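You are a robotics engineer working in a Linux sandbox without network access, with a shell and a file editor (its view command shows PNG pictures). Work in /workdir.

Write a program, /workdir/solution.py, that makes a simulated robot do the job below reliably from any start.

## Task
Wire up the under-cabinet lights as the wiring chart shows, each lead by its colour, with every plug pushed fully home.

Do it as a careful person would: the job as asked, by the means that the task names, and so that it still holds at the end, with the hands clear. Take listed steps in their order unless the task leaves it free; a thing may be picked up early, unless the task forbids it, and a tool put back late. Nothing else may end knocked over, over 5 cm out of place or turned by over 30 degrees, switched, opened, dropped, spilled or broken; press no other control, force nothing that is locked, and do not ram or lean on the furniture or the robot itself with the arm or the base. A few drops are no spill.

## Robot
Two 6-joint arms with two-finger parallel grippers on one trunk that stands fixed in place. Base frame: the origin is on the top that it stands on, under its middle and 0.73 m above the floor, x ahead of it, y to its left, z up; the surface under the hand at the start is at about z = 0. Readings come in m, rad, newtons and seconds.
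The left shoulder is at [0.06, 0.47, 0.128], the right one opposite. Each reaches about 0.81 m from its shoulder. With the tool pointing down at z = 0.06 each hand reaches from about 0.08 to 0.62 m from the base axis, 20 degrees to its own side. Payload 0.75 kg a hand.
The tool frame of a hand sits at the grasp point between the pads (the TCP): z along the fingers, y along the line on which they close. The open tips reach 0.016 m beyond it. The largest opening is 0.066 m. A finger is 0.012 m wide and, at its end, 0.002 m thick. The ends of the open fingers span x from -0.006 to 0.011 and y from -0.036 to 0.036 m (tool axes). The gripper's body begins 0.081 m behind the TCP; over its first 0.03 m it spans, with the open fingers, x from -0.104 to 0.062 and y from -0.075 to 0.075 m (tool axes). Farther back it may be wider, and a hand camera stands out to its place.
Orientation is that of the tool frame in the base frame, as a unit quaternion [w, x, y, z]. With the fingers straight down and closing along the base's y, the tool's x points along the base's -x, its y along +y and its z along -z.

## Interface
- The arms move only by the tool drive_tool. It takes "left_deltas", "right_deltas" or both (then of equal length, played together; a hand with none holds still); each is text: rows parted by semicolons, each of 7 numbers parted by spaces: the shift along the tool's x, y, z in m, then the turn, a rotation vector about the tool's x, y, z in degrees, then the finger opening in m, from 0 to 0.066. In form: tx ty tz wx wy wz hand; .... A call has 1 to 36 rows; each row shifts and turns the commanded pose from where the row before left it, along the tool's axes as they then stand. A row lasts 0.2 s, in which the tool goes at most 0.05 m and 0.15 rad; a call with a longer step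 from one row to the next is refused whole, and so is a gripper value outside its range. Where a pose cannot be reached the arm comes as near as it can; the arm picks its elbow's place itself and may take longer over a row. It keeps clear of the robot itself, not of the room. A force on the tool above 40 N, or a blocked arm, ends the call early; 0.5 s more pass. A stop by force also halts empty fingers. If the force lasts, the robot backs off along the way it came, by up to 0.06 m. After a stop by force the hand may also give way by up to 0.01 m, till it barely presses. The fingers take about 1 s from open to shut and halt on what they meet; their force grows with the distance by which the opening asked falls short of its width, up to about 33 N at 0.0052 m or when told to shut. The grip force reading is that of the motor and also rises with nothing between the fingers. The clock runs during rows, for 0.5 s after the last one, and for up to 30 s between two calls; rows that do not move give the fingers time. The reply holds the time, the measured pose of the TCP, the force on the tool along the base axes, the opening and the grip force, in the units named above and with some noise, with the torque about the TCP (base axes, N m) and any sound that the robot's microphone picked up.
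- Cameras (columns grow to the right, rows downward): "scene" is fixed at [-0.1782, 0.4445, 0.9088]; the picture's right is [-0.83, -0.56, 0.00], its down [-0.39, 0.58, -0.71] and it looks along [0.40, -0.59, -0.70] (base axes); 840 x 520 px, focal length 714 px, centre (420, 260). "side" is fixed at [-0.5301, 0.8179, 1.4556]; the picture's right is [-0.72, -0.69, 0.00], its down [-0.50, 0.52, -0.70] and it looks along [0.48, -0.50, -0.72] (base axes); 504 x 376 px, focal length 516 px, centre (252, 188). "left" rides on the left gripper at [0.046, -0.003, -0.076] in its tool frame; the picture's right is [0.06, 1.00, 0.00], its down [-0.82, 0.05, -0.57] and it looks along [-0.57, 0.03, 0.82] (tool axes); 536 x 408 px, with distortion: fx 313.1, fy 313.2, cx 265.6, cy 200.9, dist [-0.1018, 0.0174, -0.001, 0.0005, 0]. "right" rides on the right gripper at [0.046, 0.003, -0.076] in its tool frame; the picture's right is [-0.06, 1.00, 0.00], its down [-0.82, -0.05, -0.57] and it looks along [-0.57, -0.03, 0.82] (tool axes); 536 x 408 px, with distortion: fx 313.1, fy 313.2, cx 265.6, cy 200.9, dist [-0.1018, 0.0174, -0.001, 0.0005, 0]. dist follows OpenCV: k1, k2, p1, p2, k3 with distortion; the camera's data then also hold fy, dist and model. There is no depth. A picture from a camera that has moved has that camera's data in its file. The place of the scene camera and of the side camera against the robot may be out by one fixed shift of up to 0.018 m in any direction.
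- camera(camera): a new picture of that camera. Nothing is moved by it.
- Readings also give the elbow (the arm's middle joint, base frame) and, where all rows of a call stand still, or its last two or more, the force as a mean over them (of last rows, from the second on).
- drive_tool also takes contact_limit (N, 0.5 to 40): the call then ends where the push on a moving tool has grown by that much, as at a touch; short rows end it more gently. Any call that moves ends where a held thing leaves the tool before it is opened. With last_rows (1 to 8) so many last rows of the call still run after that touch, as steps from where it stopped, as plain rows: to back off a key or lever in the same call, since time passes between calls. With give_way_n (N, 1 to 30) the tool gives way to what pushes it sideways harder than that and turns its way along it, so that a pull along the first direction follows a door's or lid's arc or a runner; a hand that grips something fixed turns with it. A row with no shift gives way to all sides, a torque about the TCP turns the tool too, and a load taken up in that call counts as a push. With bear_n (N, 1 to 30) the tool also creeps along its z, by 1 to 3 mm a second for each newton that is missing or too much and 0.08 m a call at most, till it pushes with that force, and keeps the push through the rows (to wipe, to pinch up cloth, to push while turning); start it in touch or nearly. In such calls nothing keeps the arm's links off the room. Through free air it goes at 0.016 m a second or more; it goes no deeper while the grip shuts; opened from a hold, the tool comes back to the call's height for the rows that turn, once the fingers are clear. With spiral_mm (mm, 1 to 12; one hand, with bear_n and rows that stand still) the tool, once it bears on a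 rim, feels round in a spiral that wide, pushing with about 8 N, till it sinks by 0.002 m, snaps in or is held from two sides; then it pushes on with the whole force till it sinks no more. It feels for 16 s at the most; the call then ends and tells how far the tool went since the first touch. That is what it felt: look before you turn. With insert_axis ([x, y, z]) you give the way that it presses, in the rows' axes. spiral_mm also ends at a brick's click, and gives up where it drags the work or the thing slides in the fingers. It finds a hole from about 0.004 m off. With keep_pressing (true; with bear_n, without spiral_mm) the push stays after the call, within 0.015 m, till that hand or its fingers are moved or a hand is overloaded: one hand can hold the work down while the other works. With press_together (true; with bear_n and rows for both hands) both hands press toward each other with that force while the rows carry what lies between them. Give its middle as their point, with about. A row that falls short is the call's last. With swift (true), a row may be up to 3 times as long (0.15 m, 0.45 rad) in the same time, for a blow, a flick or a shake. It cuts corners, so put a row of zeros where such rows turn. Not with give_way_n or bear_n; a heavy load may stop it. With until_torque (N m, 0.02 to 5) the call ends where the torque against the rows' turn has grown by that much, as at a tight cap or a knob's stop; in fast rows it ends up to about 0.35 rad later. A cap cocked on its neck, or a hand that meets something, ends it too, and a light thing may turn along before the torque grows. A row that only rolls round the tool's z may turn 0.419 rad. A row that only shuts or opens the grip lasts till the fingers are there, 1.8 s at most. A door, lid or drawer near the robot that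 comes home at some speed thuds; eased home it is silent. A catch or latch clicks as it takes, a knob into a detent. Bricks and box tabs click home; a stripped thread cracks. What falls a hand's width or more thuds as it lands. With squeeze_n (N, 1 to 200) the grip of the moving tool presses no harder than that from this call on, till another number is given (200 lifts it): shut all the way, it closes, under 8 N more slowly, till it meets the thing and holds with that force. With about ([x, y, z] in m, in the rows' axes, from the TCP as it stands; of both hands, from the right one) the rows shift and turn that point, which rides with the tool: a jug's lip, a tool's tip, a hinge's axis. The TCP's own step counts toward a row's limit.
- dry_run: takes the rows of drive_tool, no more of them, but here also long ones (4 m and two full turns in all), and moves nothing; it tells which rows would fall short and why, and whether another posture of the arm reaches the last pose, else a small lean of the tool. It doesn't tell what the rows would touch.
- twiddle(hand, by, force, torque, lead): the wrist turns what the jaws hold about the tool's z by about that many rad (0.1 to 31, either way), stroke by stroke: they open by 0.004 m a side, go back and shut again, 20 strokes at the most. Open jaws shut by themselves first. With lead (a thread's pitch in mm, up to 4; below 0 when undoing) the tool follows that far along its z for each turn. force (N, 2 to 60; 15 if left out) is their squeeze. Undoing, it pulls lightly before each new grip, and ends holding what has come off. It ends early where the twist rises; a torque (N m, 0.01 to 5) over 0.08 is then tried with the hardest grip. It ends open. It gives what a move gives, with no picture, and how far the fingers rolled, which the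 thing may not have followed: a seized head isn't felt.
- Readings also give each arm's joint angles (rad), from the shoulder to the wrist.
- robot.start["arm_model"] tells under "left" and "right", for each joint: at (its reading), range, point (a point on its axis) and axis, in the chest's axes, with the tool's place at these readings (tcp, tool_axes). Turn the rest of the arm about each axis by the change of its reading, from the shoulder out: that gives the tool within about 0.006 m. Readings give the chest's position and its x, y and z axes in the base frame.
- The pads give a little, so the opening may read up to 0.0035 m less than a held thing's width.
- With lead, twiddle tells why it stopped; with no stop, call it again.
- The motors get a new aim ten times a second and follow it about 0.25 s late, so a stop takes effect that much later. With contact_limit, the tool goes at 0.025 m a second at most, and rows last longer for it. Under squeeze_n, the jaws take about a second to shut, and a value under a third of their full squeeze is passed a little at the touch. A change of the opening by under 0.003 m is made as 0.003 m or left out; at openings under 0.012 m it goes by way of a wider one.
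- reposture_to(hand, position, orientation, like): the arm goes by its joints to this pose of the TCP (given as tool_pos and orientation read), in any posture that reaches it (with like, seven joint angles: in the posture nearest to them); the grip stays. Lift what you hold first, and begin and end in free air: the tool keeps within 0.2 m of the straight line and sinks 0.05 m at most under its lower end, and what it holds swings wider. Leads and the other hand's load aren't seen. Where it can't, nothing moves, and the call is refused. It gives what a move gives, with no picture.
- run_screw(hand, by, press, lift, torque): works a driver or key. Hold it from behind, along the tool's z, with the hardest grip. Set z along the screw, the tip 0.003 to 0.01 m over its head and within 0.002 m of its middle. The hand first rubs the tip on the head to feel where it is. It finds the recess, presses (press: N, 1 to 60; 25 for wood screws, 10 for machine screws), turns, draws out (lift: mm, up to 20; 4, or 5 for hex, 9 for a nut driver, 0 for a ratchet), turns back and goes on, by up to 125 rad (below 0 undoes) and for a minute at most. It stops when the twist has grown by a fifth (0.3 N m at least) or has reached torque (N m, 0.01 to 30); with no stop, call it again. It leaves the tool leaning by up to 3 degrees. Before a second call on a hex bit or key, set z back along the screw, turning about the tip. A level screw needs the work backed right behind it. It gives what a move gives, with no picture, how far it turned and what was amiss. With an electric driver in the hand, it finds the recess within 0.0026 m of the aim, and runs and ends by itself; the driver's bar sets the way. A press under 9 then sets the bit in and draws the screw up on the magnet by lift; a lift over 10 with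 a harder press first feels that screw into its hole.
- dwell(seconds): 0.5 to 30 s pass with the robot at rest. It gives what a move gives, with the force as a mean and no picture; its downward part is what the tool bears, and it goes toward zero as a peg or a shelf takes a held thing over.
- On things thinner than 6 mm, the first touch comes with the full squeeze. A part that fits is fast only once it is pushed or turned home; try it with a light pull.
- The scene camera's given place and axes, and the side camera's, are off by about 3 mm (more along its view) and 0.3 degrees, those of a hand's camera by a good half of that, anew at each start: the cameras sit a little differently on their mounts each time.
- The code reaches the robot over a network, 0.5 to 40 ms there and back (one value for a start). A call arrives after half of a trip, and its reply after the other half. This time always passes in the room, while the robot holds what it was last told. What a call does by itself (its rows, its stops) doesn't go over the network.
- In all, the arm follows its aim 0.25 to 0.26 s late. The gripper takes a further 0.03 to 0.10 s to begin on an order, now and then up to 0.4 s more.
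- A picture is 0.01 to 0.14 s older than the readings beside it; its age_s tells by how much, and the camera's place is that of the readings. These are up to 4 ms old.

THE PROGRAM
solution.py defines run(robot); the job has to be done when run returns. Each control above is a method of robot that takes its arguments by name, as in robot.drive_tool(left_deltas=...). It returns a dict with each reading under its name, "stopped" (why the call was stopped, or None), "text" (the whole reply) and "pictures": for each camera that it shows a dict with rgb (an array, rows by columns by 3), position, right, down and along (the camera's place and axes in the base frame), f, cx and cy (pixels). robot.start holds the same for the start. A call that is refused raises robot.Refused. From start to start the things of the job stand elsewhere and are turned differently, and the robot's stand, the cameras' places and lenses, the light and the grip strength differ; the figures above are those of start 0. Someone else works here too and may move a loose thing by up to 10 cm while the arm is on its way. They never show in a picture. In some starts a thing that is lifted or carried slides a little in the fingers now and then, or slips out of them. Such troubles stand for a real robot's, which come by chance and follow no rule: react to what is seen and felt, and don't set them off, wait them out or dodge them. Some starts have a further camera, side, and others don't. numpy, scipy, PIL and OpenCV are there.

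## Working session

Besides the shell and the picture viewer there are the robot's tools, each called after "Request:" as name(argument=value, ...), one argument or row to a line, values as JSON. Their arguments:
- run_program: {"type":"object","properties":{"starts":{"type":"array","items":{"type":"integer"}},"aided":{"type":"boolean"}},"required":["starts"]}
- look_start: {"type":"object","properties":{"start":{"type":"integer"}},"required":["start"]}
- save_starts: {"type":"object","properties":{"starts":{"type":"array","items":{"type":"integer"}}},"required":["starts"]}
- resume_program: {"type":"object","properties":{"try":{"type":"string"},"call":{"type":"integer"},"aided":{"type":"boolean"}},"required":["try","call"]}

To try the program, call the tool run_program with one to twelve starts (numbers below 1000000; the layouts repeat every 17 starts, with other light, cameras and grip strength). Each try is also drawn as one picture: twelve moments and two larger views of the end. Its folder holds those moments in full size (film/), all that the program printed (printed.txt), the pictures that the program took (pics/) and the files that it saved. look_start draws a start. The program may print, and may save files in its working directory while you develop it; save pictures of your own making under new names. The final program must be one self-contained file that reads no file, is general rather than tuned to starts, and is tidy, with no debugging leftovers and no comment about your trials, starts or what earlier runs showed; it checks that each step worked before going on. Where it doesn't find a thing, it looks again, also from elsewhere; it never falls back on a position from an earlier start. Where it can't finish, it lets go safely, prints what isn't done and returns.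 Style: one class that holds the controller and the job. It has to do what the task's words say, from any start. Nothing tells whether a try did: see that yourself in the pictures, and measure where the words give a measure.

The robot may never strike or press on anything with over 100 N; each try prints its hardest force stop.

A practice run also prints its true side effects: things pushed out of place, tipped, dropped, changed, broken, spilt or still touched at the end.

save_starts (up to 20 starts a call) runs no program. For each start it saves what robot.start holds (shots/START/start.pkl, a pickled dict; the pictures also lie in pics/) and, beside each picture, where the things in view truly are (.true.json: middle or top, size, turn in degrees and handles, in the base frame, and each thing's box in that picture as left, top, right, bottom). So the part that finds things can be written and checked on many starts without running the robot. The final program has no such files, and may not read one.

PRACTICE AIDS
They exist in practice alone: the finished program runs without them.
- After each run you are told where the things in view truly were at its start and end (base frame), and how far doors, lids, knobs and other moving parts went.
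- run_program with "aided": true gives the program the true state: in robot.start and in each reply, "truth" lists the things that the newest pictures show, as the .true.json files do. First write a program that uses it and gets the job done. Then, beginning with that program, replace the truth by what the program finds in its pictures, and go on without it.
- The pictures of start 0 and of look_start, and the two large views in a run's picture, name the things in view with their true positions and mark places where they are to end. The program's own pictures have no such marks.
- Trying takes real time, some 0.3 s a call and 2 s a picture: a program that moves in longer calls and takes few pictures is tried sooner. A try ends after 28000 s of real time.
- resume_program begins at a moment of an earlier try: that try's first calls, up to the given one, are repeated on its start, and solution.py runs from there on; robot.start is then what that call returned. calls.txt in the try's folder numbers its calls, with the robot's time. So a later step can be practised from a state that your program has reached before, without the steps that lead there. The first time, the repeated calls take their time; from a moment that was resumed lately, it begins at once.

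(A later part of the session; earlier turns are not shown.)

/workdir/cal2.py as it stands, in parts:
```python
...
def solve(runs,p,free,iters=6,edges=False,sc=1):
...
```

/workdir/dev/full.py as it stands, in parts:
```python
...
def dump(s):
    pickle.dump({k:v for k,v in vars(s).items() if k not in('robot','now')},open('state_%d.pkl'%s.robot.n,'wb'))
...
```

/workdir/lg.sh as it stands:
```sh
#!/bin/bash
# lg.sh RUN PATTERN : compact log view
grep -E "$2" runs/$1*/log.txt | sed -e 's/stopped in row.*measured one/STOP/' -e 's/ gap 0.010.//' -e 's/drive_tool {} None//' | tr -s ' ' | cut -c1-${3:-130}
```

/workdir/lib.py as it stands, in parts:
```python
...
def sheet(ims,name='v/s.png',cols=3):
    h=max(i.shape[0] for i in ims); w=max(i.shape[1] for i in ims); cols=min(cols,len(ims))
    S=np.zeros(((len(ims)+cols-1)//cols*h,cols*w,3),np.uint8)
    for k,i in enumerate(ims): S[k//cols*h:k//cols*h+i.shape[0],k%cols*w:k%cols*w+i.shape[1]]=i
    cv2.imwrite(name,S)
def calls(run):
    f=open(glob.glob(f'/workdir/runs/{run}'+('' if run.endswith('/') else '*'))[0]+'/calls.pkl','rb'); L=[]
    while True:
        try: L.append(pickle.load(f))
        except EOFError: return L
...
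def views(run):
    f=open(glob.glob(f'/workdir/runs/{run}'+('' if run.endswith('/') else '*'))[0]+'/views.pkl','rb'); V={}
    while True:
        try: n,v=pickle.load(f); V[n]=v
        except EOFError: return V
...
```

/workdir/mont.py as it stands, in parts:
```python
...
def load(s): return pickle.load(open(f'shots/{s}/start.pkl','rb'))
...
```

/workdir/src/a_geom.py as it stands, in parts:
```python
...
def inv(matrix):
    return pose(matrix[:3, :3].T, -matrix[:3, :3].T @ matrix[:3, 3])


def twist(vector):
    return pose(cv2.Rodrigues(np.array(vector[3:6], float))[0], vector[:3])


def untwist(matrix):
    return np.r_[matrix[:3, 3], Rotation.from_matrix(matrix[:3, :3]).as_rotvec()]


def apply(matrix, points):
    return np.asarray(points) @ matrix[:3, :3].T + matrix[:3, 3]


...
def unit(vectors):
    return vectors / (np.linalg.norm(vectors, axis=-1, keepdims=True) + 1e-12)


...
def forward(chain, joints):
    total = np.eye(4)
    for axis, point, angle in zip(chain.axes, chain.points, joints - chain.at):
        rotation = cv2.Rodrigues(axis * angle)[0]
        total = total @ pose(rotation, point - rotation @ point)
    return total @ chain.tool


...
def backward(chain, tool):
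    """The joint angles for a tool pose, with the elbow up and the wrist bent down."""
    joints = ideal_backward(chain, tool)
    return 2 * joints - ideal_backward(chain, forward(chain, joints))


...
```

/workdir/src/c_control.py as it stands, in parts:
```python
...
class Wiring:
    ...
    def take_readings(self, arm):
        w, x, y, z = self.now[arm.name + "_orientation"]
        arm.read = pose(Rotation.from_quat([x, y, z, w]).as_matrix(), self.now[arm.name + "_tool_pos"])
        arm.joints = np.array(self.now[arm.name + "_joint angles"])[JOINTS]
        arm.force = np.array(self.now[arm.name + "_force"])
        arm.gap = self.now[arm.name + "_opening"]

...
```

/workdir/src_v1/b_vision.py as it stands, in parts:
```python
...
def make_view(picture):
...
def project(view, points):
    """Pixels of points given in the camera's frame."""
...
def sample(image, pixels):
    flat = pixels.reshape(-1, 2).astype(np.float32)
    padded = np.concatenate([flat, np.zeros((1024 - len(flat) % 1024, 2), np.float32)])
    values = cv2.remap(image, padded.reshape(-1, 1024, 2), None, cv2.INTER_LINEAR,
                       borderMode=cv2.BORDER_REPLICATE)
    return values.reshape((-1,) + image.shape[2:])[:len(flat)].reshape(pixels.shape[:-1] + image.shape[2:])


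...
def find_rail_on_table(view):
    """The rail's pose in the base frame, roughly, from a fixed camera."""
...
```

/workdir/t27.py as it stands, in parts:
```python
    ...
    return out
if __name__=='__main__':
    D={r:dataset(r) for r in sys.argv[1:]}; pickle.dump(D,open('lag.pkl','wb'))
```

```bash
cd /workdir && ls runs/008_start5 runs/008_start5/film; ls shots; cat t29.py t16.py t13.py; ./lg.sh 008_start5 "SURVEY|CHOOSE|PLAN|PUSHED|DEPTH|TROUBLE|END" 110 | head -70
```

```text
runs/008_start5:
calls.pkl
calls.txt
film
film.png
log.txt
pics
printed.txt
solution.py
state_1001.pkl
state_1051.pkl
state_1052.pkl
state_122.pkl
state_158.pkl
state_206.pkl
state_241.pkl
state_310.pkl
state_356.pkl
state_390.pkl
state_425.pkl
state_445.pkl
state_479.pkl
state_48.pkl
state_511.pkl
state_572.pkl
state_594.pkl
state_6.pkl
state_611.pkl
state_631.pkl
state_661.pkl
state_686.pkl
state_767.pkl
state_789.pkl
state_805.pkl
state_825.pkl
state_84.pkl
state_859.pkl
state_871.pkl
state_897.pkl
state_927.pkl
state_963.pkl
views.pkl

runs/008_start5/film:
00_0s.png
01_52s.png
02_105s.png
03_149s.png
04_239s.png
05_370s.png
06_574s.png
07_748s.png
08_921s.png
09_1076s.png
10_1325s.png
11_1503s.png
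0
1
10
11
12
13
14
15
16
2
3
4
5
6
7
8
9
from lib import *
# t29 RUN "[idx]" : held plug views, gamma-boosted, with the model outline
L=calls(sys.argv[1]); V=views(sys.argv[1]); ims=[]
for i in eval(sys.argv[2]):
    v=full_view(L,V,i); h=V[i].held; seen=inv(V[i].mount)@h.pose
    c=project(v,seen[:3,3]); im=draw(v,None,3,rot=False); im=(255*(im/255.)**.5).astype(np.uint8)
    if len(sys.argv)>3:
        for o in plug_outlines(v,seen): 
            for p in o[:,0]: cv2.circle(im,tuple(((p+.5)*3).astype(int)),1,(255,0,255),-1)
        if V[i].sock: cv2.circle(im,tuple(((project(v,apply(inv(v.pose),SOCKETS[V[i].sock]))+.5)*3).astype(int)),3,(0,255,0),1)
    x,y=np.clip((c*3).astype(int)-[160,200],0,[536*3-320,408*3-520]); im=np.ascontiguousarray(im[y:y+520,x:x+320][::-1,::-1])
    cv2.putText(im,str(i),(5,20),0,.6,(0,255,255),2); ims.append(im)
sheet(ims,cols=4)
from lib import *
L=calls(sys.argv[1]); V=views(sys.argv[1]); last=None
for i,v in V.items():
    if v.held and v.sock:
        P=v.tool@v.held.pose; tip=apply(P,TIP)-SOCKETS[v.sock]
        if tip[0]<-.006: continue
        T=[t for t in L[i][2]['truth'] if t['name']==v.held.colour+' plug']
        if not T: continue
        t=max(T,key=lambda t:t['centre'][2]-np.linalg.norm(apply(v.base,t['centre'])-P[:3,3]))
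        if last is None: print(t)
        last=t
        print(i,v.sock,'tip',(tip*1e3).round(1),'ypr',Rotation.from_matrix(P[:3,:3]).as_euler('ZYX',degrees=True).round(1),'| true',t['centre'],t['yaw']+90,t.get('tilt'),t.get('foot_top_z'))
from lib import *
import json
for st in range(17):
    S=pickle.load(open(f'shots/{st}/start.pkl','rb'))
    T=json.load(open(glob.glob(f'shots/{st}/**/*scene*.true.json',recursive=True)[0]))['things']
    w=Wiring(Record(start=S)); w.working=w.arms['right']
    F=[find_rail_on_table(make_view(p)) for n,p in S['pictures'].items() if n not in w.arms]; rail=max(F,key=lambda r:r[1])[0]
    for a in w.arms.values(): a.state[BASE]=np.r_[inv(rail)[:3,3],-np.radians(heading(rail))]
    w.bare[:]=True
    w.loose=[Record(colour=t['name'].split()[0],score=.8,clutter=dict.fromkeys(PLACES+ODD_PLACES,0),pose=lying(*apply(inv(rail),t['centre'])[:2],t['yaw']+90)) for t in T if t['name'].endswith('plug')]
    out=[]; t0=time.time()
    for k in range(16):
        if not w.loose: break
        p,s=w.choose()
        try: way=w.plan(p,s,w.arms.values())
        except RuntimeError as e: out.append('FAIL '+p.colour); break
        w.working=way.arm
        out.append('%s%s%.0f%s'%(p.colour[:3],way.arm.name[0].upper(),np.degrees(np.arcsin(way.hold[0,2])),'' if way.direct else '*' if way.firm else '#'))
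        if way.direct: w.filled.add(s); w.loose=[o for o in w.loose if o is not p]
        else: p.pose=way.target
    print(st,'%.0f,%.0f'%tuple(rail[:2,3]*1e3),' '.join('%.2f'%f[1] for f in F),' '.join(out),'%.0fs'%(time.time()-t0))
16 SURVEY bla(-106,144,-39)0.83 bla(-139,104,-39)0.82 blu(-75,46,-24)0.87 blu(-97,-2,-27)0.86 red(-68,-188,3)0
16 CHOOSE blue (-75,46,-24) splitter B
16 PLAN blue (-75,46,-24) right direct tilt 25 [-4.0 0.0 13.1] cost 0.0 0/0 0/0 0/0 0/0 0/0 0/0 0/0 0/0 0/0
18 PLAN blue (-75,45,-27) right direct tilt 25 [-4.0 0.0 13.1] cost 0.0 0/0 0/0 0/0 0/0 0/0 0/0 0/0 0/0 1/9
45 PUSHED splitter B True
48 DEPTH splitter B 9.2 sh 1.00 sup 132 home
58 SURVEY bla(-106,144,-39)0.85 bla(-139,104,-39)0.77 blu(-71,-28,-15)0.84 red(-68,-188,3)0.88 red(-64,-240,3)
58 CHOOSE blue (-71,-28,-15) sink light
58 PLAN blue (-71,-28,-15) right direct tilt 25 [-4.0 0.0 13.1] cost 0.1 1/0 0/0 7/0 0/0 18/0 0/0 1/0 1/0 85/1
60 PLAN blue (-71,-29,-18) right direct tilt 25 [-4.0 0.0 13.1] cost 0.0 0/0 0/0 4/0 0/0 12/0 0/0 0/0 1/0 88/2
81 PUSHED sink light True
84 DEPTH sink light 9.7 sh 1.00 sup 130 home
92 SURVEY bla(-106,144,-39)0.84 bla(-139,105,-39)0.83 red(-68,-188,3)0.87 red(-64,-240,3)0.85 whi(-75,295,-3)0
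92 CHOOSE yellow (-48,-46,9) splitter C
92 PLAN yellow (-48,-46,9) right direct tilt 20 [-2.8 0.0 12.9] cost 0.2 0/0 0/0 0/0 0/0 0/0 0/0 0/0 0/0 0/1
94 PLAN yellow (-49,-47,9) right direct tilt 20 [-2.8 0.0 12.9] cost 0.2 0/0 0/0 0/0 1/0 0/0 6/0 4/0 0/0 0/9
119 PUSHED splitter C True
122 DEPTH splitter C 9.7 sh 1.00 sup 134 home
130 SURVEY bla(-106,144,-39)0.85 bla(-139,104,-39)0.83 red(-68,-188,3)0.87 red(-64,-240,3)0.85 whi(-76,295,-3)
130 CHOOSE red (-64,-240,3) range light
130 PLAN red (-64,-240,3) right direct tilt 15 [-1.6 0.0 12.7] cost 0.4 0/0 0/0 0/0 0/0 0/0 0/0 0/0 0/0 0/5
132 PLAN red (-65,-240,3) right direct tilt 15 [-1.6 0.0 12.7] cost 0.4 0/0 0/0 0/0 0/0 0/0 0/0 0/0 0/0 0/12
155 PUSHED range light True
158 DEPTH range light 10.0 sh 1.00 sup 136 home
164 SURVEY bla(-106,144,-39)0.85 bla(-138,104,-39)0.83 red(-49,-178,-18)0.66 whi(-75,295,-3)0.79 whi(-74,347,-
164 CHOOSE black (-138,104,-39) dimmer in
164 PLAN black (-138,104,-39) right direct tilt 25 [-4.0 0.0 13.1] cost 0.0 0/0 0/0 0/0 0/0 0/0 0/0 0/0 0/0 0/
166 PLAN black (-138,103,-39) right direct tilt 25 [-4.0 0.0 13.1] cost 0.0 0/0 0/0 0/0 0/0 0/0 0/0 0/0 0/0 0/
203 PUSHED dimmer in True
206 DEPTH dimmer in 12.5 sh 0.57 sup 39 home
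212 SURVEY bla(-86,150,-102)0.79 red(-48,-178,-18)0.65 whi(-75,295,-3)0.79 whi(-73,348,0)0.77 yel(-41,-99,6)0.
212 CHOOSE black (-86,150,-102) supply out
212 PLAN black (-86,150,-102) left direct tilt 30 [-5.3 0.0 13.1] cost 0.8 0/0 0/0 0/0 0/0 0/0 0/0 0/0 0/0 0/4
222 PLAN black (-85,150,-105) left direct tilt 25 [-4.0 0.0 13.1] cost 0.1 0/0 0/0 0/0 1/0 0/0 1/0 0/0 2/0 0/6
241 TROUBLE in enter the plug does not sit well in the fingers
253 SURVEY bla(-87,276,12)0.74 red(-48,-178,-18)0.66 whi(-74,347,0)0.81 whi(-75,303,9)0.75 yel(-41,-99,6)0.71
253 CHOOSE black (-87,276,12) supply out
253 PLAN black (-87,276,12) left direct tilt 25 [-4.0 0.0 13.1] cost 0.5 0/0 3/0 0/0 10/0 0/0 19/0 7/0 28/0 0/
257 PLAN black (-84,277,9) left direct tilt 25 [-4.0 0.0 13.1] cost 0.0 0/0 0/0 0/0 1/0 0/0 26/0 14/0 26/0 0/1
307 PUSHED supply out False
310 DEPTH supply out 7.0 sh 0.05 sup 6 EMPTY
342 SURVEY bla(-27,268,-57)0.63 red(-48,-178,-18)0.66 whi(-71,346,-3)0.77 whi(-73,304,9)0.76 yel(-41,-99,6)0.7
342 CHOOSE yellow (-41,-99,6) pantry light
342 PLAN yellow (-41,-99,6) right direct tilt 20 [-4.0 0.0 16.4] cost 1.7 29/0 38/0 22/0 44/0 15/0 55/0 43/0 1
344 PLAN yellow (-43,-99,6) right direct tilt 20 [-1.0 0.0 16.4] cost 1.2 13/0 19/0 7/0 28/0 2/0 47/0 44/0 24/
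356 TROUBLE in move stopped in row 9 (right hand): the force on the tool changed by as much as was asked; the 
371 SURVEY bla(-29,266,-51)0.64 red(-43,-177,-18)0.66 whi(-73,304,9)0.79 whi(-73,348,0)0.74 yel(-91,-194,-51)0
371 CHOOSE black (-29,266,-51) supply out
371 PLAN black (-29,266,-51) left direct tilt 30 [-5.3 0.0 13.1] cost 1.1 2/0 3/0 1/0 4/0 0/0 27/0 16/0 1/1 4/
375 PLAN black (-30,265,-45) left direct tilt 25 [-7.0 0.0 13.1] cost 0.2 2/0 0/0 5/0 0/0 7/0 22/0 22/0 7/1 9/
390 TROUBLE in enter the plug does not sit well in the fingers
402 SURVEY bla(-83,274,12)0.74 red(-45,-176,-18)0.68 whi(-74,347,0)0.80 whi(-74,303,12)0.76 yel(-91,-194,-48)0
402 CHOOSE black (-83,274,12) supply out
402 PLAN black (-83,274,12) left direct tilt 25 [-4.0 0.0 13.1] cost 0.5 0/0 4/0 0/0 13/0 0/0 19/0 19/0 29/0 0
406 PLAN black (-80,274,6) left direct tilt 25 [-4.0 0.0 13.1] cost 0.0 0/0 0/0 0/0 3/0 0/0 24/0 8/0 29/0 0/1
425 TROUBLE in enter the plug does not sit well in the fingers
437 SURVEY bla(-84,275,12)0.74 red(-43,-177,-18)0.66 whi(-72,347,3)0.80 whi(-73,308,18)0.76 yel(-91,-194,-51)0
437 CHOOSE yellow (-91,-194,-51) pantry light
437 PLAN yellow (-91,-194,-51) right direct tilt 20 [-1.0 0.0 16.4] cost 1.6 29/0 37/0 24/0 39/0 25/0 14/0 31/
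439 PLAN yellow (-94,-192,-51) right direct tilt 20 [2.0 0.0 16.4] cost 1.8 33/0 33/0 32/0 29/0 25/0 7/0 38/2 
445 TROUBLE in pick the yellow plug is not under the hand
449 SURVEY bla(-83,275,9)0.71 red(-43,-177,-18)0.67 whi(-73,308,18)0.80 whi(-73,347,3)0.76 yel(-91,-194,-51)0.
449 CHOOSE white (-73,308,18) splitter in
449 PLAN white (-73,308,18) right direct tilt 25 [-4.0 0.0 13.1] cost 0.1 0/0 0/0 0/0 0/0 0/0 0/0 0/0 0/0 0/0
451 PLAN white (-74,309,21) right direct tilt 25 [-4.0 0.0 13.1] cost 0.1 0/0 0/0 0/0 0/0 0/0 1/0 0/0 0/0 0/0
476 PUSHED splitter in True
479 DEPTH splitter in 8.8 sh 1.00 sup 130 home
485 SURVEY bla(-115,234,63)0.68 red(-43,-177,-18)0.67 whi(-114,263,69)0.76 yel(-91,-194,-48)0.81
485 CHOOSE white (-114,263,69) dimmer out
485 PLAN white (-114,263,69) right direct tilt 25 [-4.0 0.0 13.1] cost 0.0 0/0 0/0 0/0 5/0 0/0 51/8 63/10 9/1 
```

View /workdir/start0/pics/000_scene.png

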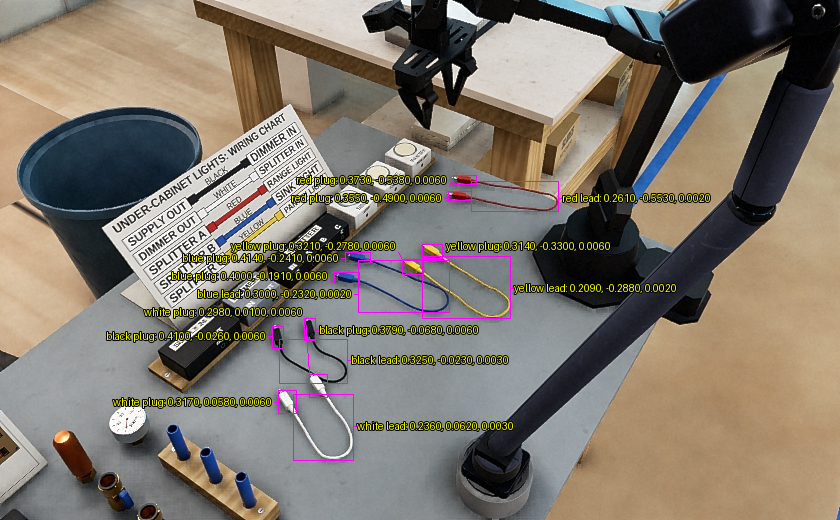

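```bash
cd /workdir && for r in runs/00[5678]*; do echo $r $(stat -c '%y' $r/solution.py | cut -c6-19) $(stat -c '%w' $r/log.txt | cut -c12-19) $(stat -c '%y' $r/log.txt | cut -c12-19) $(stat -c '%y' $r/film.png | cut -c12-19) $(tail -1 $r/log.txt | cut -c1-60); done; python3 - <<'E'
from lib import *
import json
for st in range(17):
    S=pickle.load(open(f'shots/{st}/start.pkl','rb'))
    T=json.load(open(glob.glob(f'shots/{st}/**/*scene*.true.json',recursive=True)[0]))['things']
    sup=[t for t in T if 'supply' in t['name'] and 'socket' not in t['name']][0]
    oy=-.232 if sup['centre'][1]<.085 else -.182
    out=[]
    for c in ('white','black','blue','yellow','red'):
        P=sorted([t for t in T if t['name']==c+' plug'],key=lambda t:-t['centre'][1])
        out.append(c[:3]+' '+' '.join('(%.0f,%.0f,%.0f)'%((t['centre'][0]-.454)*1e3,(t['centre'][1]-oy)*1e3,(t['yaw']+90+180)%360-180) for t in P))
    print(st,oy,' '.join(out))
E
```

```text
runs/005_start1 12-28 21:00:06 21:00:08 21:00:42 00:00:00 24 look close True share 0.87 sup 154 sur 0.2 socks 3
runs/005_start10 12-28 21:00:17 21:00:18 21:00:51 00:00:00 24 look close True share 0.90 sup 206 sur 0.4 socks 4
runs/005_start13 12-28 21:00:05 21:00:07 21:00:43 00:00:00 24 look close True share 0.97 sup 95 sur 0.5 socks 1
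runs/005_start15 12-28 21:00:21 21:00:22 21:00:55 00:00:00 24 look close True share 0.85 sup 186 sur 0.4 socks 4
runs/005_start2 12-28 21:00:06 21:00:08 21:00:44 00:00:00 24 look close True share 0.71 sup 182 sur 0.4 socks 4
runs/005_start3 12-28 21:00:06 21:00:08 21:00:45 00:00:00 24 look close True share 0.86 sup 121 sur 0.6 socks 2
runs/005_start5 12-28 21:00:20 21:00:21 21:00:53 00:00:00 24 look close True share 0.94 sup 137 sur 0.6 socks 2
runs/005_start7 12-28 21:00:19 21:00:20 21:00:53 00:00:00 24 look close True share 0.76 sup 145 sur 0.5 socks 3
runs/006_start0 12-28 21:34:13 21:34:14 22:01:35 00:00:00 END 9 calls 1003 clock 1345.3 cpu 321
runs/007_start0 12-28 22:30:05 22:30:06 22:46:36 00:00:00 END 10 10 calls 589 clock 802.2 cpu 154
runs/008_start1 12-28 22:49:23 22:49:24 23:34:39 00:00:00 END 9 9 calls 1551 clock 1954.8 cpu 374
runs/008_start3 12-28 22:49:24 22:49:25 23:05:16 00:00:00 END 10 10 calls 490 clock 664.2 cpu 109
runs/008_start5 12-28 22:49:23 22:49:24 23:25:47 00:00:00 END 8 8 calls 1097 clock 1503.0 cpu 260Traceback (most recent call last):
  File "<stdin>", line 6, in <module>
IndexError: list index out of range
```

```bash
cd /workdir && cat > t30.py <<'E'
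from lib import *
import json
LAY={}
for st in range(17):
    S=pickle.load(open(f'shots/{st}/start.pkl','rb'))
    T=json.load(open(glob.glob(f'shots/{st}/**/*scene*.true.json',recursive=True)[0]))['things']
    if st==0: print([t['name'] for t in T]); print([t for t in T if 'lead' in t['name']][0])
    F=[find_rail_on_table(make_view(p)) for n,p in S['pictures'].items() if n not in ('left','right')]; rail=max(F,key=lambda r:r[1])[0]
    oy=-.232 if rail[1,3]<-.207 else -.182
    out=[]; LAY[st]={}
    for c in ('white','black','blue','yellow','red'):
        P=sorted([t for t in T if t['name']==c+' plug'],key=lambda t:-t['centre'][1])
        LAY[st][c]=[(t['centre'][0]-.454,t['centre'][1]-oy,(t['yaw']+90+180)%360-180) for t in P]
        out.append(' '.join('%.0f,%.0f,%.0f'%(x*1e3,y*1e3,a) for x,y,a in LAY[st][c]))
    LAY[st]['oy']=oy
    print(st,oy,' | '.join(out))
pickle.dump(LAY,open('lay.pkl','wb'))
E
python3 t30.py
```

```text
['black lead', 'black plug', 'black plug', 'white lead', 'white plug', 'white plug', 'red lead', 'red plug', 'red plug', 'blue lead', 'blue plug', 'blue plug', 'yellow lead', 'yellow plug', 'yellow plug', 'hot water header']
{'name': 'black lead', 'centre': [0.325, -0.023, 0.003], 'corners': [[0.393, -0.013, 0.006], [0.284, -0.009, 0.002], [0.279, -0.036, 0.002], [0.362, -0.055, 0.006]], 'top_z': 0.006, 'box': [279, 339, 347, 383]}
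0 -0.232 -137,290,-22 -156,242,-22 | -44,206,-37 -75,164,-37 | -54,41,16 -40,-9,16 | -133,-46,-8 -140,-98,-8 | -99,-258,21 -81,-306,21
1 -0.232 -73,292,-24 -94,244,-24 | -156,142,35 -126,99,35 | -36,149,-3 -39,97,-3 | -128,-93,-23 -149,-141,-23 | -65,-180,10 -56,-231,10
2 -0.232 -183,264,-12 -194,213,-12 | -73,137,5 -69,85,5 | -89,11,-30 -115,-34,-30 | -24,-18,-14 -37,-68,-14 | -87,-250,18 -70,-299,18
3 -0.182 -27,327,-9 -36,276,-9 | -53,227,1 -52,175,1 | -99,15,34 -70,-28,34 | -83,-94,28 -58,-139,28 | -49,-256,-3 -51,-308,-3
4 -0.232 -31,245,-3 -33,193,-3 | -62,163,2 -60,111,2 | -90,18,4 -87,-34,4 | -158,-41,13 -147,-92,13 | -60,-256,35 -30,-298,35
5 -0.232 -73,347,-2 -75,295,-2 | -105,144,-40 -138,104,-40 | -75,46,-25 -97,-1,-25 | -48,-47,9 -41,-98,9 | -68,-188,4 -65,-240,4
6 -0.182 -90,277,17 -74,227,17 | -62,147,-8 -70,96,-8 | -70,46,-22 -89,-3,-22 | -137,-43,8 -133,-94,6 | -126,-188,-27 -154,-233,-27
7 -0.232 -67,203,8 -60,151,8 | -130,77,-8 -138,25,-8 | -38,95,16 -24,45,16 | -41,-83,-10 -50,-134,-10 | -63,-185,19 -46,-235,19
8 -0.232 -29,322,-18 -45,272,-18 | -84,202,-35 -114,160,-35 | -66,80,-8 -73,29,-8 | -28,-18,-16 -42,-68,-16 | -47,-244,-38 -78,-285,-38
9 -0.232 -101,303,9 -93,251,9 | -28,174,0 -28,122,0 | -117,86,39 -85,46,39 | -68,-50,9 -58,-83,8 | -26,-199,-26 -56,-239,-36
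10 -0.232 -114,257,-21 -133,208,-21 | -135,127,-32 -162,83,-32 | -52,167,12 -41,116,12 | -157,-62,2 -155,-114,2 | -77,-259,31 -50,-303,31
11 -0.232 -183,278,-24 -205,231,-24 | -66,193,32 -39,148,32 | -69,23,-21 -87,-26,-21 | -54,-81,-18 -71,-131,-18 | -38,-198,-30 -64,-243,-30
12 -0.232 -100,327,5 -95,275,5 | -85,222,29 -61,177,29 | -101,62,35 -71,19,35 | -87,-121,9 -78,-173,9 | -45,-217,-27 -73,-261,-21
13 -0.232 -65,324,20 -47,275,20 | -138,117,-4 -141,65,-4 | -33,59,2 -32,7,2 | -23,-112,-24 -44,-159,-24 | -44,-264,30 -18,-309,30
14 -0.232 -58,230,19 -41,181,19 | -133,134,-19 -150,85,-19 | -52,125,-7 -58,74,-7 | -45,-104,-3 -74,-147,-11 | -50,-230,-24 -71,-277,-25
15 -0.232 -173,267,15 -160,217,15 | -55,152,-18 -70,102,-17 | -26,53,-37 -57,11,-37 | -101,-91,30 -78,-141,27 | -25,-209,-29 -46,-259,-25
16 -0.182 -121,220,-4 -125,168,-4 | -141,65,-1 -142,13,-1 | -39,22,-33 -68,-22,-33 | -77,-78,-6 -83,-129,-6 | -22,-229,0 -22,-281,0
```

```bash
cd /workdir && cat > ov.py <<'E'
from lib import *
# ov.py RUN [files...] : film frames rectified to the table (rail frame), rail at top
def top(img,view,rail,z=0.002,res=0.001):
    X,Y=np.meshgrid(np.arange(0.08,-0.36,-res),np.arange(0.46,-0.40,-res),indexing='ij')
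    P=apply(inv(view.given)@rail,np.dstack([X,Y,0*X+z])); return sample(img,project(view,P)).astype(np.uint8)
if __name__=='__main__':
    ims=[]
    for r in sys.argv[1:]:
        L=calls(r); v=make_view(L[0][2]['pictures']['scene']); rail,_=find_rail_on_table(v)
        i=max(i for i,e in enumerate(L) if 'scene' in e[2].get('pictures',{}))
        v=make_view(L[i][2]['pictures']['scene']); im=np.ascontiguousarray(top(v.rgb,v,rail)[:,:,::-1]); cv2.putText(im,r,(5,20),0,.6,(0,255,255),2); ims.append(im)
    sheet(ims,cols=2)
E
python3 ov.py 007_start0 008_start3 008_start1 008_start5
```

```text
(no output)
```

View /workdir/v/s.png

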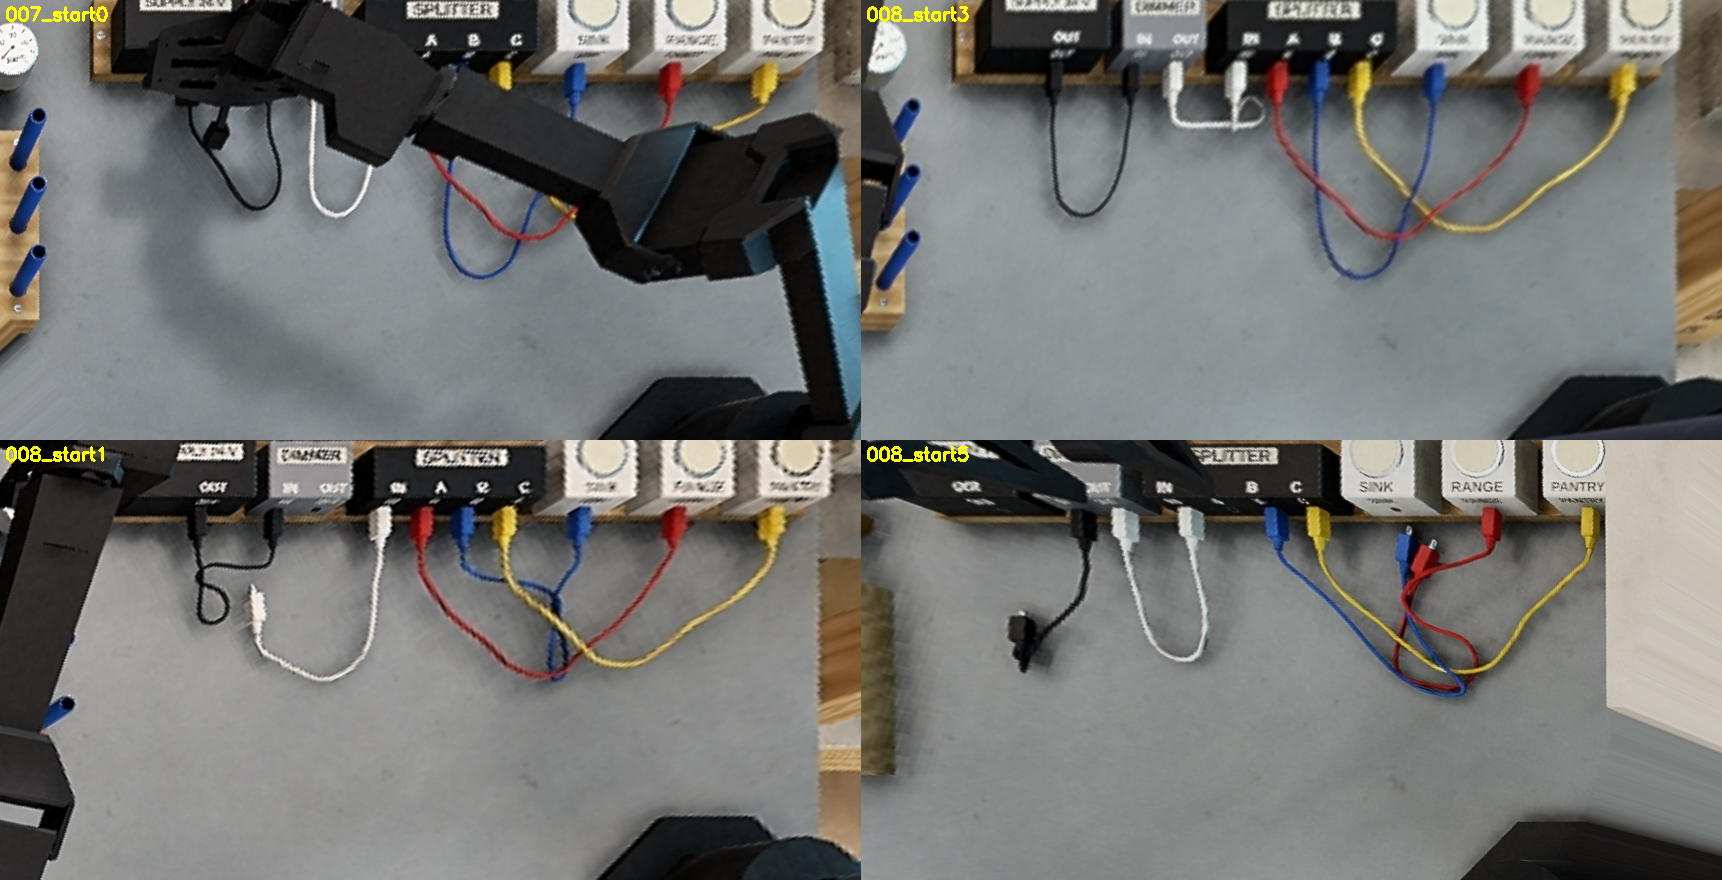

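View /workdir/start0/pics/000_side.png

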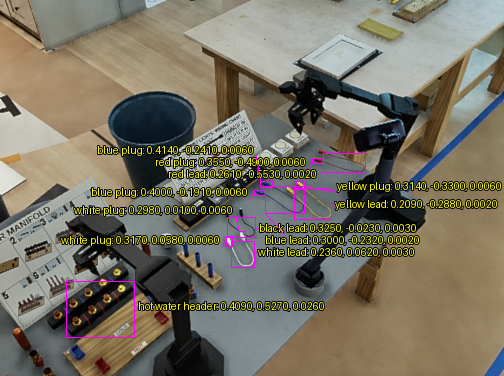

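```bash
cd /workdir && cat t28.py; python3 t28.py 2>&1 | tail -30; python3 - <<'E'
from lib import *
S=pickle.load(open('shots/0/start.pkl','rb')); print(np.array(S['arm_model']['right']['range']))
E
```

```text
from lib import *
D=pickle.load(open('lag.pkl','rb'))
H0=np.array([3.5,13,6.5,3.5,3.5,3.5])*1e-3
def old():
    lag=np.zeros((2,6))
    def step(t):
        pred=np.where(t.dq>0,lag[1],lag[0]); l=np.clip(t.c-t.q,-.04,.04)
        for j in range(6):
            if abs(t.dq[j])>.0015: lag[int(t.dq[j]>0),j]=l[j]
            lag[:,j]=min(lag[0,j],l[j]),max(lag[1,j],l[j])
        return pred
    return step
def kf(qn,r,rf,hs=.3):
    x=np.stack([np.zeros(6),H0],1); P=np.array([np.diag([.01**2,(hs*h)**2]) for h in H0])
    def step(t):
        d=np.sign(t.dq); pred=x[:,0]+d*x[:,1]; l=t.c-t.q; far=np.linalg.norm(t.dq[:3])
        for j in range(6):
            P[j]+=np.diag([(qn*far)**2+.0007**2,.0001**2]); h=np.array([1,d[j]])
            if abs(t.dq[j])<.002:
                h[1]=np.sign(l[j]-x[j,0])
                if abs(l[j]-x[j,0])<x[j,1]: continue
            R=r**2+(rf*np.abs(t.last).max())**2; e=l[j]-h@x[j]; S=h@P[j]@h+R; K=P[j]@h/S
            x[j]+=K*np.clip(e,-.015,.015); P[j]-=np.outer(K,K)*S
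        return pred
    return step
def simple(g,gf):
    c=np.zeros(6)
    def step(t):
        d=np.sign(t.dq); pred=c+d*H0; l=t.c-t.q
        e=np.where(np.abs(t.dq)>.002,l-pred,l-np.clip(l,c-H0,c+H0))
        c[:]+=(g if np.abs(t.last).max()<.04 else gf)*np.clip(e,-.015,.015)
        return pred
    return step
def ev(name,make):
    E=[]
    for r,T in D.items():
        s=make()
        for t in T:
            if not t.free: continue
            p=s(t)
            if t.p[2]<.06 and t.cam:
                e=np.where(np.abs(t.dq)>.002,p-(t.c-t.qc),0); E.append(np.r_[t.J@e,np.linalg.norm(t.dq[:3])])
    E=np.array(E); n=np.linalg.norm(E[:,1:3],axis=1)*1e3; sm=E[:,3]<.08
    print(name,'small',sm.sum(),np.percentile(n[sm],[50,90]).round(1),'large',np.percentile(n[~sm],[50,90]).round(1))
ev('old',old)
for qn in(.01,.03):
  for rf in(0,.05): ev(('kf',qn,rf),lambda:kf(qn,.002,rf))
for g,gf in((.4,.2),(.6,.3),(.6,.6),(.8,.5),(1,1)): ev(('simple',g,gf),lambda:simple(g,gf))
f=lambda v:' '.join('%5.1f'%x for x in np.clip(v*1e3,-99,999))
n=0
for r,T in D.items():
    s=simple(.5,.25)
    for t in T:
        if not t.free: continue
        p=s(t); e=np.where(np.abs(t.dq)>.002,p-(t.c-t.qc),0)
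        if t.p[2]<.06 and t.cam and np.linalg.norm((t.J@e)[1:])>.0055 and n<30: n+=1; print(r[-1],t.i,f(t.p),'|dq',f(t.dq[:3]),'|last',f(t.last[:3]),'|e',f(e))
('simple', 0.4, 0.2) small 188 [1.6 5.3] large [2.4 6.8]
('simple', 0.6, 0.3) small 188 [1.6 5.1] large [2.7 7.1]
('simple', 0.6, 0.6) small 188 [1.5 5.2] large [3.1 7.5]
('simple', 0.8, 0.5) small 188 [1.6 5.1] large [3.1 7.8]
('simple', 1, 1) small 188 [1.7 5.9] large [3.9 8.7]
7 176 -99.0 250.8  53.1 |dq 255.0 -34.5 292.3 |last -25.7  19.0  78.6 |e   6.2 -17.9  -3.4  -5.7   4.7  -1.4
7 236 -99.0 221.6  59.4 |dq -12.6 -99.0 999.0 |last   0.2  82.6 -22.7 |e  -1.9 -21.9  13.5   2.8   5.1 -11.4
7 450 -99.0 -99.0  58.9 |dq 325.4  -7.2 230.6 |last -32.8  79.4  33.8 |e   3.6 -21.4  -5.8   8.7   3.8  -9.8
7 456 -99.0 -99.0  51.7 |dq  27.8 -78.9 -54.5 |last  11.4 -17.6 -14.6 |e -19.4  -1.2  -6.7 -15.4  -2.6   8.1
7 476 -51.1 -99.0  59.5 |dq 238.1 -60.3 300.7 |last -30.8  75.4  24.6 |e  12.4 -15.8  -3.2  -1.6   2.9  11.4
7 574 -30.6 282.6  36.8 |dq  -4.2  -1.6   5.1 |last  -9.0  12.8 -38.5 |e  26.3   0.0  15.1   8.2 -18.3  -5.1
1 23 -42.7 155.2  34.9 |dq -28.4  73.6   3.7 |last  -7.0  20.1  -5.1 |e  -2.6  -0.4  25.6  -8.6  -7.5  10.4
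1 222 -36.1  63.5  37.6 |dq -23.7  73.1   0.8 |last -10.0  24.4   0.4 |e  -4.6  15.1   0.0  -0.4   3.2  -2.3
1 295 -99.0 252.3  36.0 |dq  16.0   2.3  -7.3 |last  10.2  -2.1 -11.2 |e  -0.3   9.2   0.3   3.0   3.7  -2.9
1 357 -99.0 210.2  57.6 |dq 132.7 -99.0 979.5 |last -11.7  89.1 -18.9 |e  -3.8 -20.9   8.7  -8.6   0.1  -7.4
1 475 -86.5 174.8  36.9 |dq -15.4  69.5 -13.7 |last  -4.4  24.6 -11.1 |e  -9.8  15.4  -2.8  -0.5  11.0 -10.1
1 600 -35.3 215.1  46.1 |dq  -5.5  13.7 -41.1 |last -10.4   6.5 -19.0 |e  15.5   5.6  -5.9   9.1   3.9  -8.1
1 606 -33.8 220.9  48.3 |dq   3.1  -4.3  14.6 |last  -5.1  -0.1   3.3 |e  35.0  -7.6  -3.6   3.6  -2.4   3.4
1 610 -28.5 220.7  53.2 |dq  -3.2   1.9 -23.1 |last  -0.0   1.1  -7.3 |e   8.0   0.0 -13.3  -2.7   5.3   2.1
1 616 -38.2 212.8  41.5 |dq  13.7 -34.1 104.3 |last   6.9 -12.2  20.0 |e  -9.4   2.4   9.3  -0.9  -7.8  -2.0
1 622 -32.7 221.3  48.3 |dq   5.1   0.5  11.4 |last   0.2   0.3   7.9 |e  13.9   0.0  -5.9   0.0  -7.4  -4.6
3 38 -32.6 203.7  36.1 |dq  -3.3  -5.7  11.5 |last  -9.3  11.2 -33.8 |e  27.0 -24.2  15.5   0.0 -15.6 -11.5
3 40 -31.8 203.9  36.2 |dq  -2.0   4.5  -9.9 |last  -9.3  11.8 -34.8 |e   0.0   6.6   4.8  10.7  -6.3  -7.5
3 42 -30.9 204.2  36.3 |dq  -3.7   9.3 -19.8 |last  -9.4  12.1 -35.1 |e  58.9   9.8  -9.7  18.9   9.8 -11.3
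3 44 -30.7 204.6  35.5 |dq   7.1   1.7   6.6 |last  -7.0  11.9 -34.8 |e  70.0   0.0   9.9  -9.2  -1.5  26.8
3 46 -29.9 204.2  36.0 |dq  -5.3  -3.8   0.8 |last  -9.4  12.1 -35.1 |e  50.8 -21.1   0.0  17.3   0.0  -1.6
3 48 -29.7 204.2  35.8 |dq   2.2   2.8  -2.8 |last  -9.4  12.3 -35.4 |e  51.0  14.9  -1.9  -1.3   6.9   0.0
3 278 -86.4 241.7  36.2 |dq  31.3  65.0 -33.1 |last   7.9  16.4  -7.6 |e   2.1  17.7 -18.4 -12.6  15.0   4.4
3 316 -61.7 -99.0  58.4 |dq  36.7 -99.0 425.9 |last  -1.8 100.4  26.2 |e   5.6 -32.0   5.4   6.8  -5.5   1.9
3 349 -78.5 -99.0  57.0 |dq 276.3 -20.4 281.4 |last -35.4  47.6  68.8 |e   8.3 -32.4   7.7   1.1  -2.1   4.6
[[-3.0543  3.0543]
 [-1.8151  1.2217]
 [ 0.      0.    ]
 [ 0.0349  3.1067]
 [-3.0543  3.0543]
 [-1.8326  2.1991]
 [-3.0543  3.0543]]
```

```bash
cd /workdir && python3 t28.py 2>&1 | head -6; python3 - <<'E'
from lib import *
for run in ('008_start1','008_start5','008_start3'):
    L=calls(run); w=Wiring(Record(start=L[0][2])); E=[];F=[];G=[]
    for i,e in enumerate(L):
        if e[0]=='camera' and e[1]['camera']=='right':
            a=w.arms['right']; v=make_view(e[2]['pictures']['right']); r=v.given@inv(a.mount)
            w.now=L[i-1][2]
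            if 'right_tool_pos' not in w.now: continue
            w.take_readings(a); E.append(untwist(inv(forward(a.chain,a.joints))@r)); F.append(untwist(inv(a.read)@r)); G.append(backward(a.chain,r)-a.joints)
    for X in (E,F,G): X=np.array(X)*1e3; print(run,np.median(X,0).round(1),(1.48*np.median(np.abs(X-np.median(X,0)),0)).round(1))
print(e[2].keys()); print(L[5][2]['text'])
E
```

```text
old small 188 [1.7 5.9] large [2.7 9.6]
('kf', 0.01, 0) small 188 [1.5 6.2] large [3.5 7.9]
('kf', 0.01, 0.05) small 188 [1.5 5.1] large [2.6 7.4]
('kf', 0.03, 0) small 188 [1.4 6. ] large [3.8 8.7]
('kf', 0.03, 0.05) small 188 [1.5 5.4] large [3.2 8. ]
('simple', 0.4, 0.2) small 188 [1.6 5.3] large [2.4 6.8]
008_start1 [-0.2  0.1  0.2 -0.1 -0.2  0.3] [0.3 0.3 0.3 0.9 0.7 1. ]
008_start1 [-0.2  0.1  0.2 -0.1 -0.1  0.3] [0.1 0.2 0.1 0.9 0.8 0.9]
008_start1 [-0.2  0.8 -0.8 -0.  -0.2 -0. ] [0.8 0.8 1.2 0.7 0.9 1. ]
008_start5 [ 0.1  0.1 -0.3  0.2 -0.7  0.6] [0.3 0.3 0.3 1.1 0.8 1. ]
008_start5 [ 0.1  0.1 -0.   0.1 -0.8  0.5] [0.2 0.2 0.1 1.  0.9 0.9]
008_start5 [ 0.6 -0.4 -0.2 -0.5  0.3  1.4] [0.7 0.8 1.1 1.1 1.  1.1]
008_start3 [ 0.1  0.2 -0.   0.2 -0.1 -0.2] [0.3 0.3 0.3 0.9 0.8 1.1]
008_start3 [-0.   0.1 -0.1  0.2 -0.5 -0.3] [0.2 0.2 0.2 0.9 0.9 0.9]
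008_start3 [ 0.9  0.1 -0.3 -0.5  0.7  0.8] [0.8 0.9 1.1 0.8 0.9 1. ]
dict_keys(['stopped', 'text', 'taken', 'truth', 'pictures'])
clock: 7.8
left_tool_pos: [0.3962, 0.4705, 0.251]
left_orientation: [-0.008, 0.0, 1.0, -0.001]
left_force: [-1.8, 0.0, -0.8]
left_wrist_torque: [0.03, -0.13, 0.02]
left_opening: 0.066
left_gripper_force: 0.0
left_joint angles: [-0.002, -0.065, 0.0, 1.571, 0.002, 1.651, -0.003]
left_elbow: [0.1, 0.4699, 0.4312]
right_tool_pos: [0.3849, -0.1599, 0.1047]
right_orientation: [0.277, 0.021, 0.961, 0.006]
right_force: [5.2, 7.8, -1.6]
right_wrist_torque: [-0.16, 0.15, -0.17]
right_opening: 0.066
right_gripper_force: 0.1
right_joint angles: [0.956, 0.185, 0.0, 1.866, -0.618, 0.848, 1.36]
right_elbow: [0.1248, -0.3769, 0.4119]
right joints allow a turn about the tool's z of: [1.571, -4.363]
chest position: [0.0001, -0.0002, 0.128]
chest axes: [[1.0, 0.0, 0.0], [0.0, 1.0, 0.0], [0.0, 0.0, 1.0]]
```

```bash
cd /workdir && grep -h -A3 "dry_run" runs/00[2-5]*/calls.txt | head -8 | cut -c1-300; grep -l dry_run dev/*.py src_v1/*.py explib.py; ./lg.sh 008_start1 "PLAN.*(rough|aside)" 100; ./lg.sh 008_start5 "PLAN.*(rough|aside)" 100; grep -h "call .*drive_tool" runs/00[678]*/log.txt | sed -e 's/call [0-9]* //' -e 's/row [0-9]*/row N/g' -e 's/[0-9]\+\.[0-9]*/X/g' | cut -c1-420 | sort | uniq -c | sort -rn | head -12
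```

```text
1107 PLAN white (-27,298,72) left rough (-90,260,0) tilt -5 [3.0 6.8 12.7] cost 9.3 35/0 26/0 45/0 1
1143 PLAN white (-27,298,72) left rough (-90,260,0) tilt -5 [3.0 6.8 12.7] cost 9.0 33/0 23/0 42/0 1
1179 PLAN white (-27,298,72) left rough (-90,260,0) tilt -5 [3.0 6.8 12.7] cost 9.2 34/0 25/0 43/0 1
1183 PLAN white (-29,299,72) left rough (-90,260,0) tilt -5 [3.0 6.8 12.7] cost 11.8 60/0 55/1 60/0 
1215 PLAN white (-83,264,18) right rough (-90,220,0) tilt 25 [-31.6 0.0 12.1] cost 2.6 41/0 44/0 35/
1217 PLAN white (-87,267,15) right rough (-90,220,0) tilt 25 [-20.6 0.0 12.1] cost 2.3 18/0 15/0 19/
1417 PLAN white (-85,164,-9) right rough (-90,200,0) tilt 25 [-20.6 0.0 12.1] cost 2.2 0/0 0/0 0/0 0
1419 PLAN white (-84,163,-12) right rough (-90,200,0) tilt 25 [-20.6 0.0 12.1] cost 2.2 0/0 0/0 0/0 
1533 PLAN white (-85,165,-9) right rough (-90,200,0) tilt 25 [-20.6 0.0 12.1] cost 2.2 0/0 0/0 0/0 0
1535 PLAN white (-85,165,-9) right rough (-90,200,0) tilt 25 [-20.6 0.0 12.1] cost 2.2 0/0 0/0 0/0 0
771 PLAN black (-87,276,15) right rough (-90,320,0) tilt 25 [-5.1 -4.0 14.9] cost 2.5 0/0 1/0 0/0 8/
773 PLAN black (-86,277,15) right rough (-90,320,0) tilt 25 [-5.1 -4.0 14.9] cost 2.5 0/0 0/0 0/0 1/
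841 PLAN black (-110,302,15) right rough (-140,260,0) tilt 25 [17.4 0.0 12.1] cost 2.4 2/0 9/0 0/0 1
843 PLAN black (-109,301,18) right rough (-140,260,0) tilt 25 [17.4 0.0 12.1] cost 2.4 9/0 16/0 2/0 
913 PLAN black (-142,273,24) right rough (-90,280,0) tilt 25 [17.4 0.0 12.1] cost 2.4 12/0 13/0 5/0 
915 PLAN black (-139,271,39) right rough (-90,280,0) tilt 25 [17.4 0.0 12.1] cost 2.4 18/0 31/0 7/0 
945 PLAN black (-148,262,27) right rough (-90,280,0) tilt 25 [17.4 0.0 12.1] cost 2.4 18/0 18/0 16/0
947 PLAN black (-145,259,45) right rough (-90,260,0) tilt 25 [17.4 0.0 12.1] cost 2.3 23/0 35/0 10/0
1033 PLAN red (-25,-106,-48) right rough (-90,20,0) tilt 25 [-31.6 0.0 12.1] cost 2.6 3/8 11/17 11/0
1035 PLAN red (-25,-106,-48) right rough (-90,-160,0) tilt 10 [-28.2 0.0 11.2] cost 3.5 6/0 1/0 16/0
    213    drive_tool {} None ['stops so far: 10, the hardest at 49 N']
    148    drive_tool {} None ['stops so far: 1']
     45    drive_tool {} None ['stops so far: 8, the hardest at 49 N']
     39    drive_tool {} None ['stops so far: 9, the hardest at 49 N']
     38    drive_tool {} None ['stops so far: 7, the hardest at 49 N']
     37    drive_tool {} None ['heard: snap']
     34    drive_tool {} None ['stops so far: 6, the hardest at 49 N']
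      4    drive_tool {'contact_limit': 20} stopped in row N (right hand): the force on the tool changed by as much as was asked; the commanded pose now lies on the row's line, as far along as the tool got ["stopped in row N (right hand): the force on the tool changed by as much as was asked; the commanded pose now lies on the row's line, as far along as the tool got"]
      3    drive_tool {} None ['heard: snap', 'stops so far: 1']
      1    drive_tool {} stopped in row N (right hand): the force on the tool passed its limit at 57 N (the readings are from after the stop); the commanded pose is now the measured one ['stopped in row N (right hand): the force on the tool passed its limit at 57 N (the readings are from after the stop); the commanded pose is now the measured one']
      1    drive_tool {} stopped in row N (right hand): the force on the tool passed its limit at 49 N (the readings are from after the stop); the commanded pose is now the measured one ['stops so far: 2, the hardest at 49 N', 'stopped in row N (right hand): the force on the tool passed its limit at 49 N (the readings are from after the stop); the commanded pose is now the measured one']
      1    drive_tool {} stopped in row N (right hand): the force on the tool passed its limit at 45 N (the readings are from after the stop); the commanded pose is now the measured one ['stops so far: 5, the hardest at 49 N', 'stopped in row N (right hand): the force on the tool passed its limit at 45 N (the readings are from after the stop); the commanded pose is now the measured one']
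```

```bash
cd /workdir && python3 - <<'E'
from lib import *
S=pickle.load(open('shots/0/start.pkl','rb')); A,B=(make_view(S['pictures'][n]) for n in('scene','side'))
def tri(p,q):
    M=np.zeros((3,3)); b=np.zeros(3)
    for v,u in((A,p),(B,q)):
        d=unit(v.given[:3,:3]@np.r_[(np.array(u)-v.centre)/v.focal,1]); P=np.eye(3)-np.outer(d,d); M+=P; b+=P@v.given[:3,3]
    return np.linalg.solve(M,b)
print('foot',tri((493,470),(311,277)),'elbow',tri((762,200),(392,165)),'head',tri((760,60),(383,133)))
# base-joint lag in carries
for run in ('007_start0','008_start1','008_start5','008_start3'):
    L=calls(run); V=views(run); w=Wiring(Record(start=L[0][2])); out=[]
    for i,e in enumerate(L):
        if e[0]=='drive_tool':
            n='left' if 'left_deltas' in e[1] else 'right'; a=w.arms[n]; w.now=e[2]; w.take_readings(a)
            for r in e[1][n+'_deltas'].split(';'):
                v=np.array(r.split(),float); a.command=a.command@twist(np.r_[v[:3],np.radians(v[3:6])])
            if e[2]['stopped'] or 'out of reach' in e[2]['text']: a.command=a.read
            if 'contact_limit' in e[1]: out.append('%d:%.0f/%.0f%s'%(i,1e3*(backward(a.chain,a.command)-a.joints)[0],np.linalg.norm(a.force),'S' if e[2]['stopped'] else ''))
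    print(run,' '.join(out))
E
```

```text
foot [ 0.008  -0.013   0.0368] elbow [-0.1484 -0.0694  0.5714] head [-0.112  -0.0635  0.6694]
007_start0 
008_start1 31:-4/9 95:-7/9 147:0/5 190:-11/9 221:1/8 303:-9/10 369:-2/10 436:-1/12 485:-3/10 552:7/12 597:6/12 687:2/8 749:-6/8 829:-13/7 1195:-1/8 1229:-7/14 1246:-2/5 1307:-6/12 1324:-6/10 1411:-1/11 1427:-1/9 1446:-6/13 1527:-4/11 1545:-1/9
008_start5 31:-0/10 69:-5/7 103:6/6 141:7/6 175:0/10 235:2/5 243:2/13 270:1/9 356:1/4S 357:-10/13 388:4/11 392:3/13 419:-4/4 427:3/13 464:14/11 496:17/8 530:18/16 594:2/4S 595:36/13 632:-5/13 657:-5/11 663:1/13 686:-1/4S 687:-12/4 730:-9/5 785:17/15 855:20/16 923:11/16 959:9/14 1047:10/8 1095:0/4S
008_start3 29:3/14 101:3/7 137:-6/9 173:-8/6 213:-4/7 240:4/15 288:1/8 325:3/9 357:-7/8 389:3/7 428:3/11 449:-3/12
```

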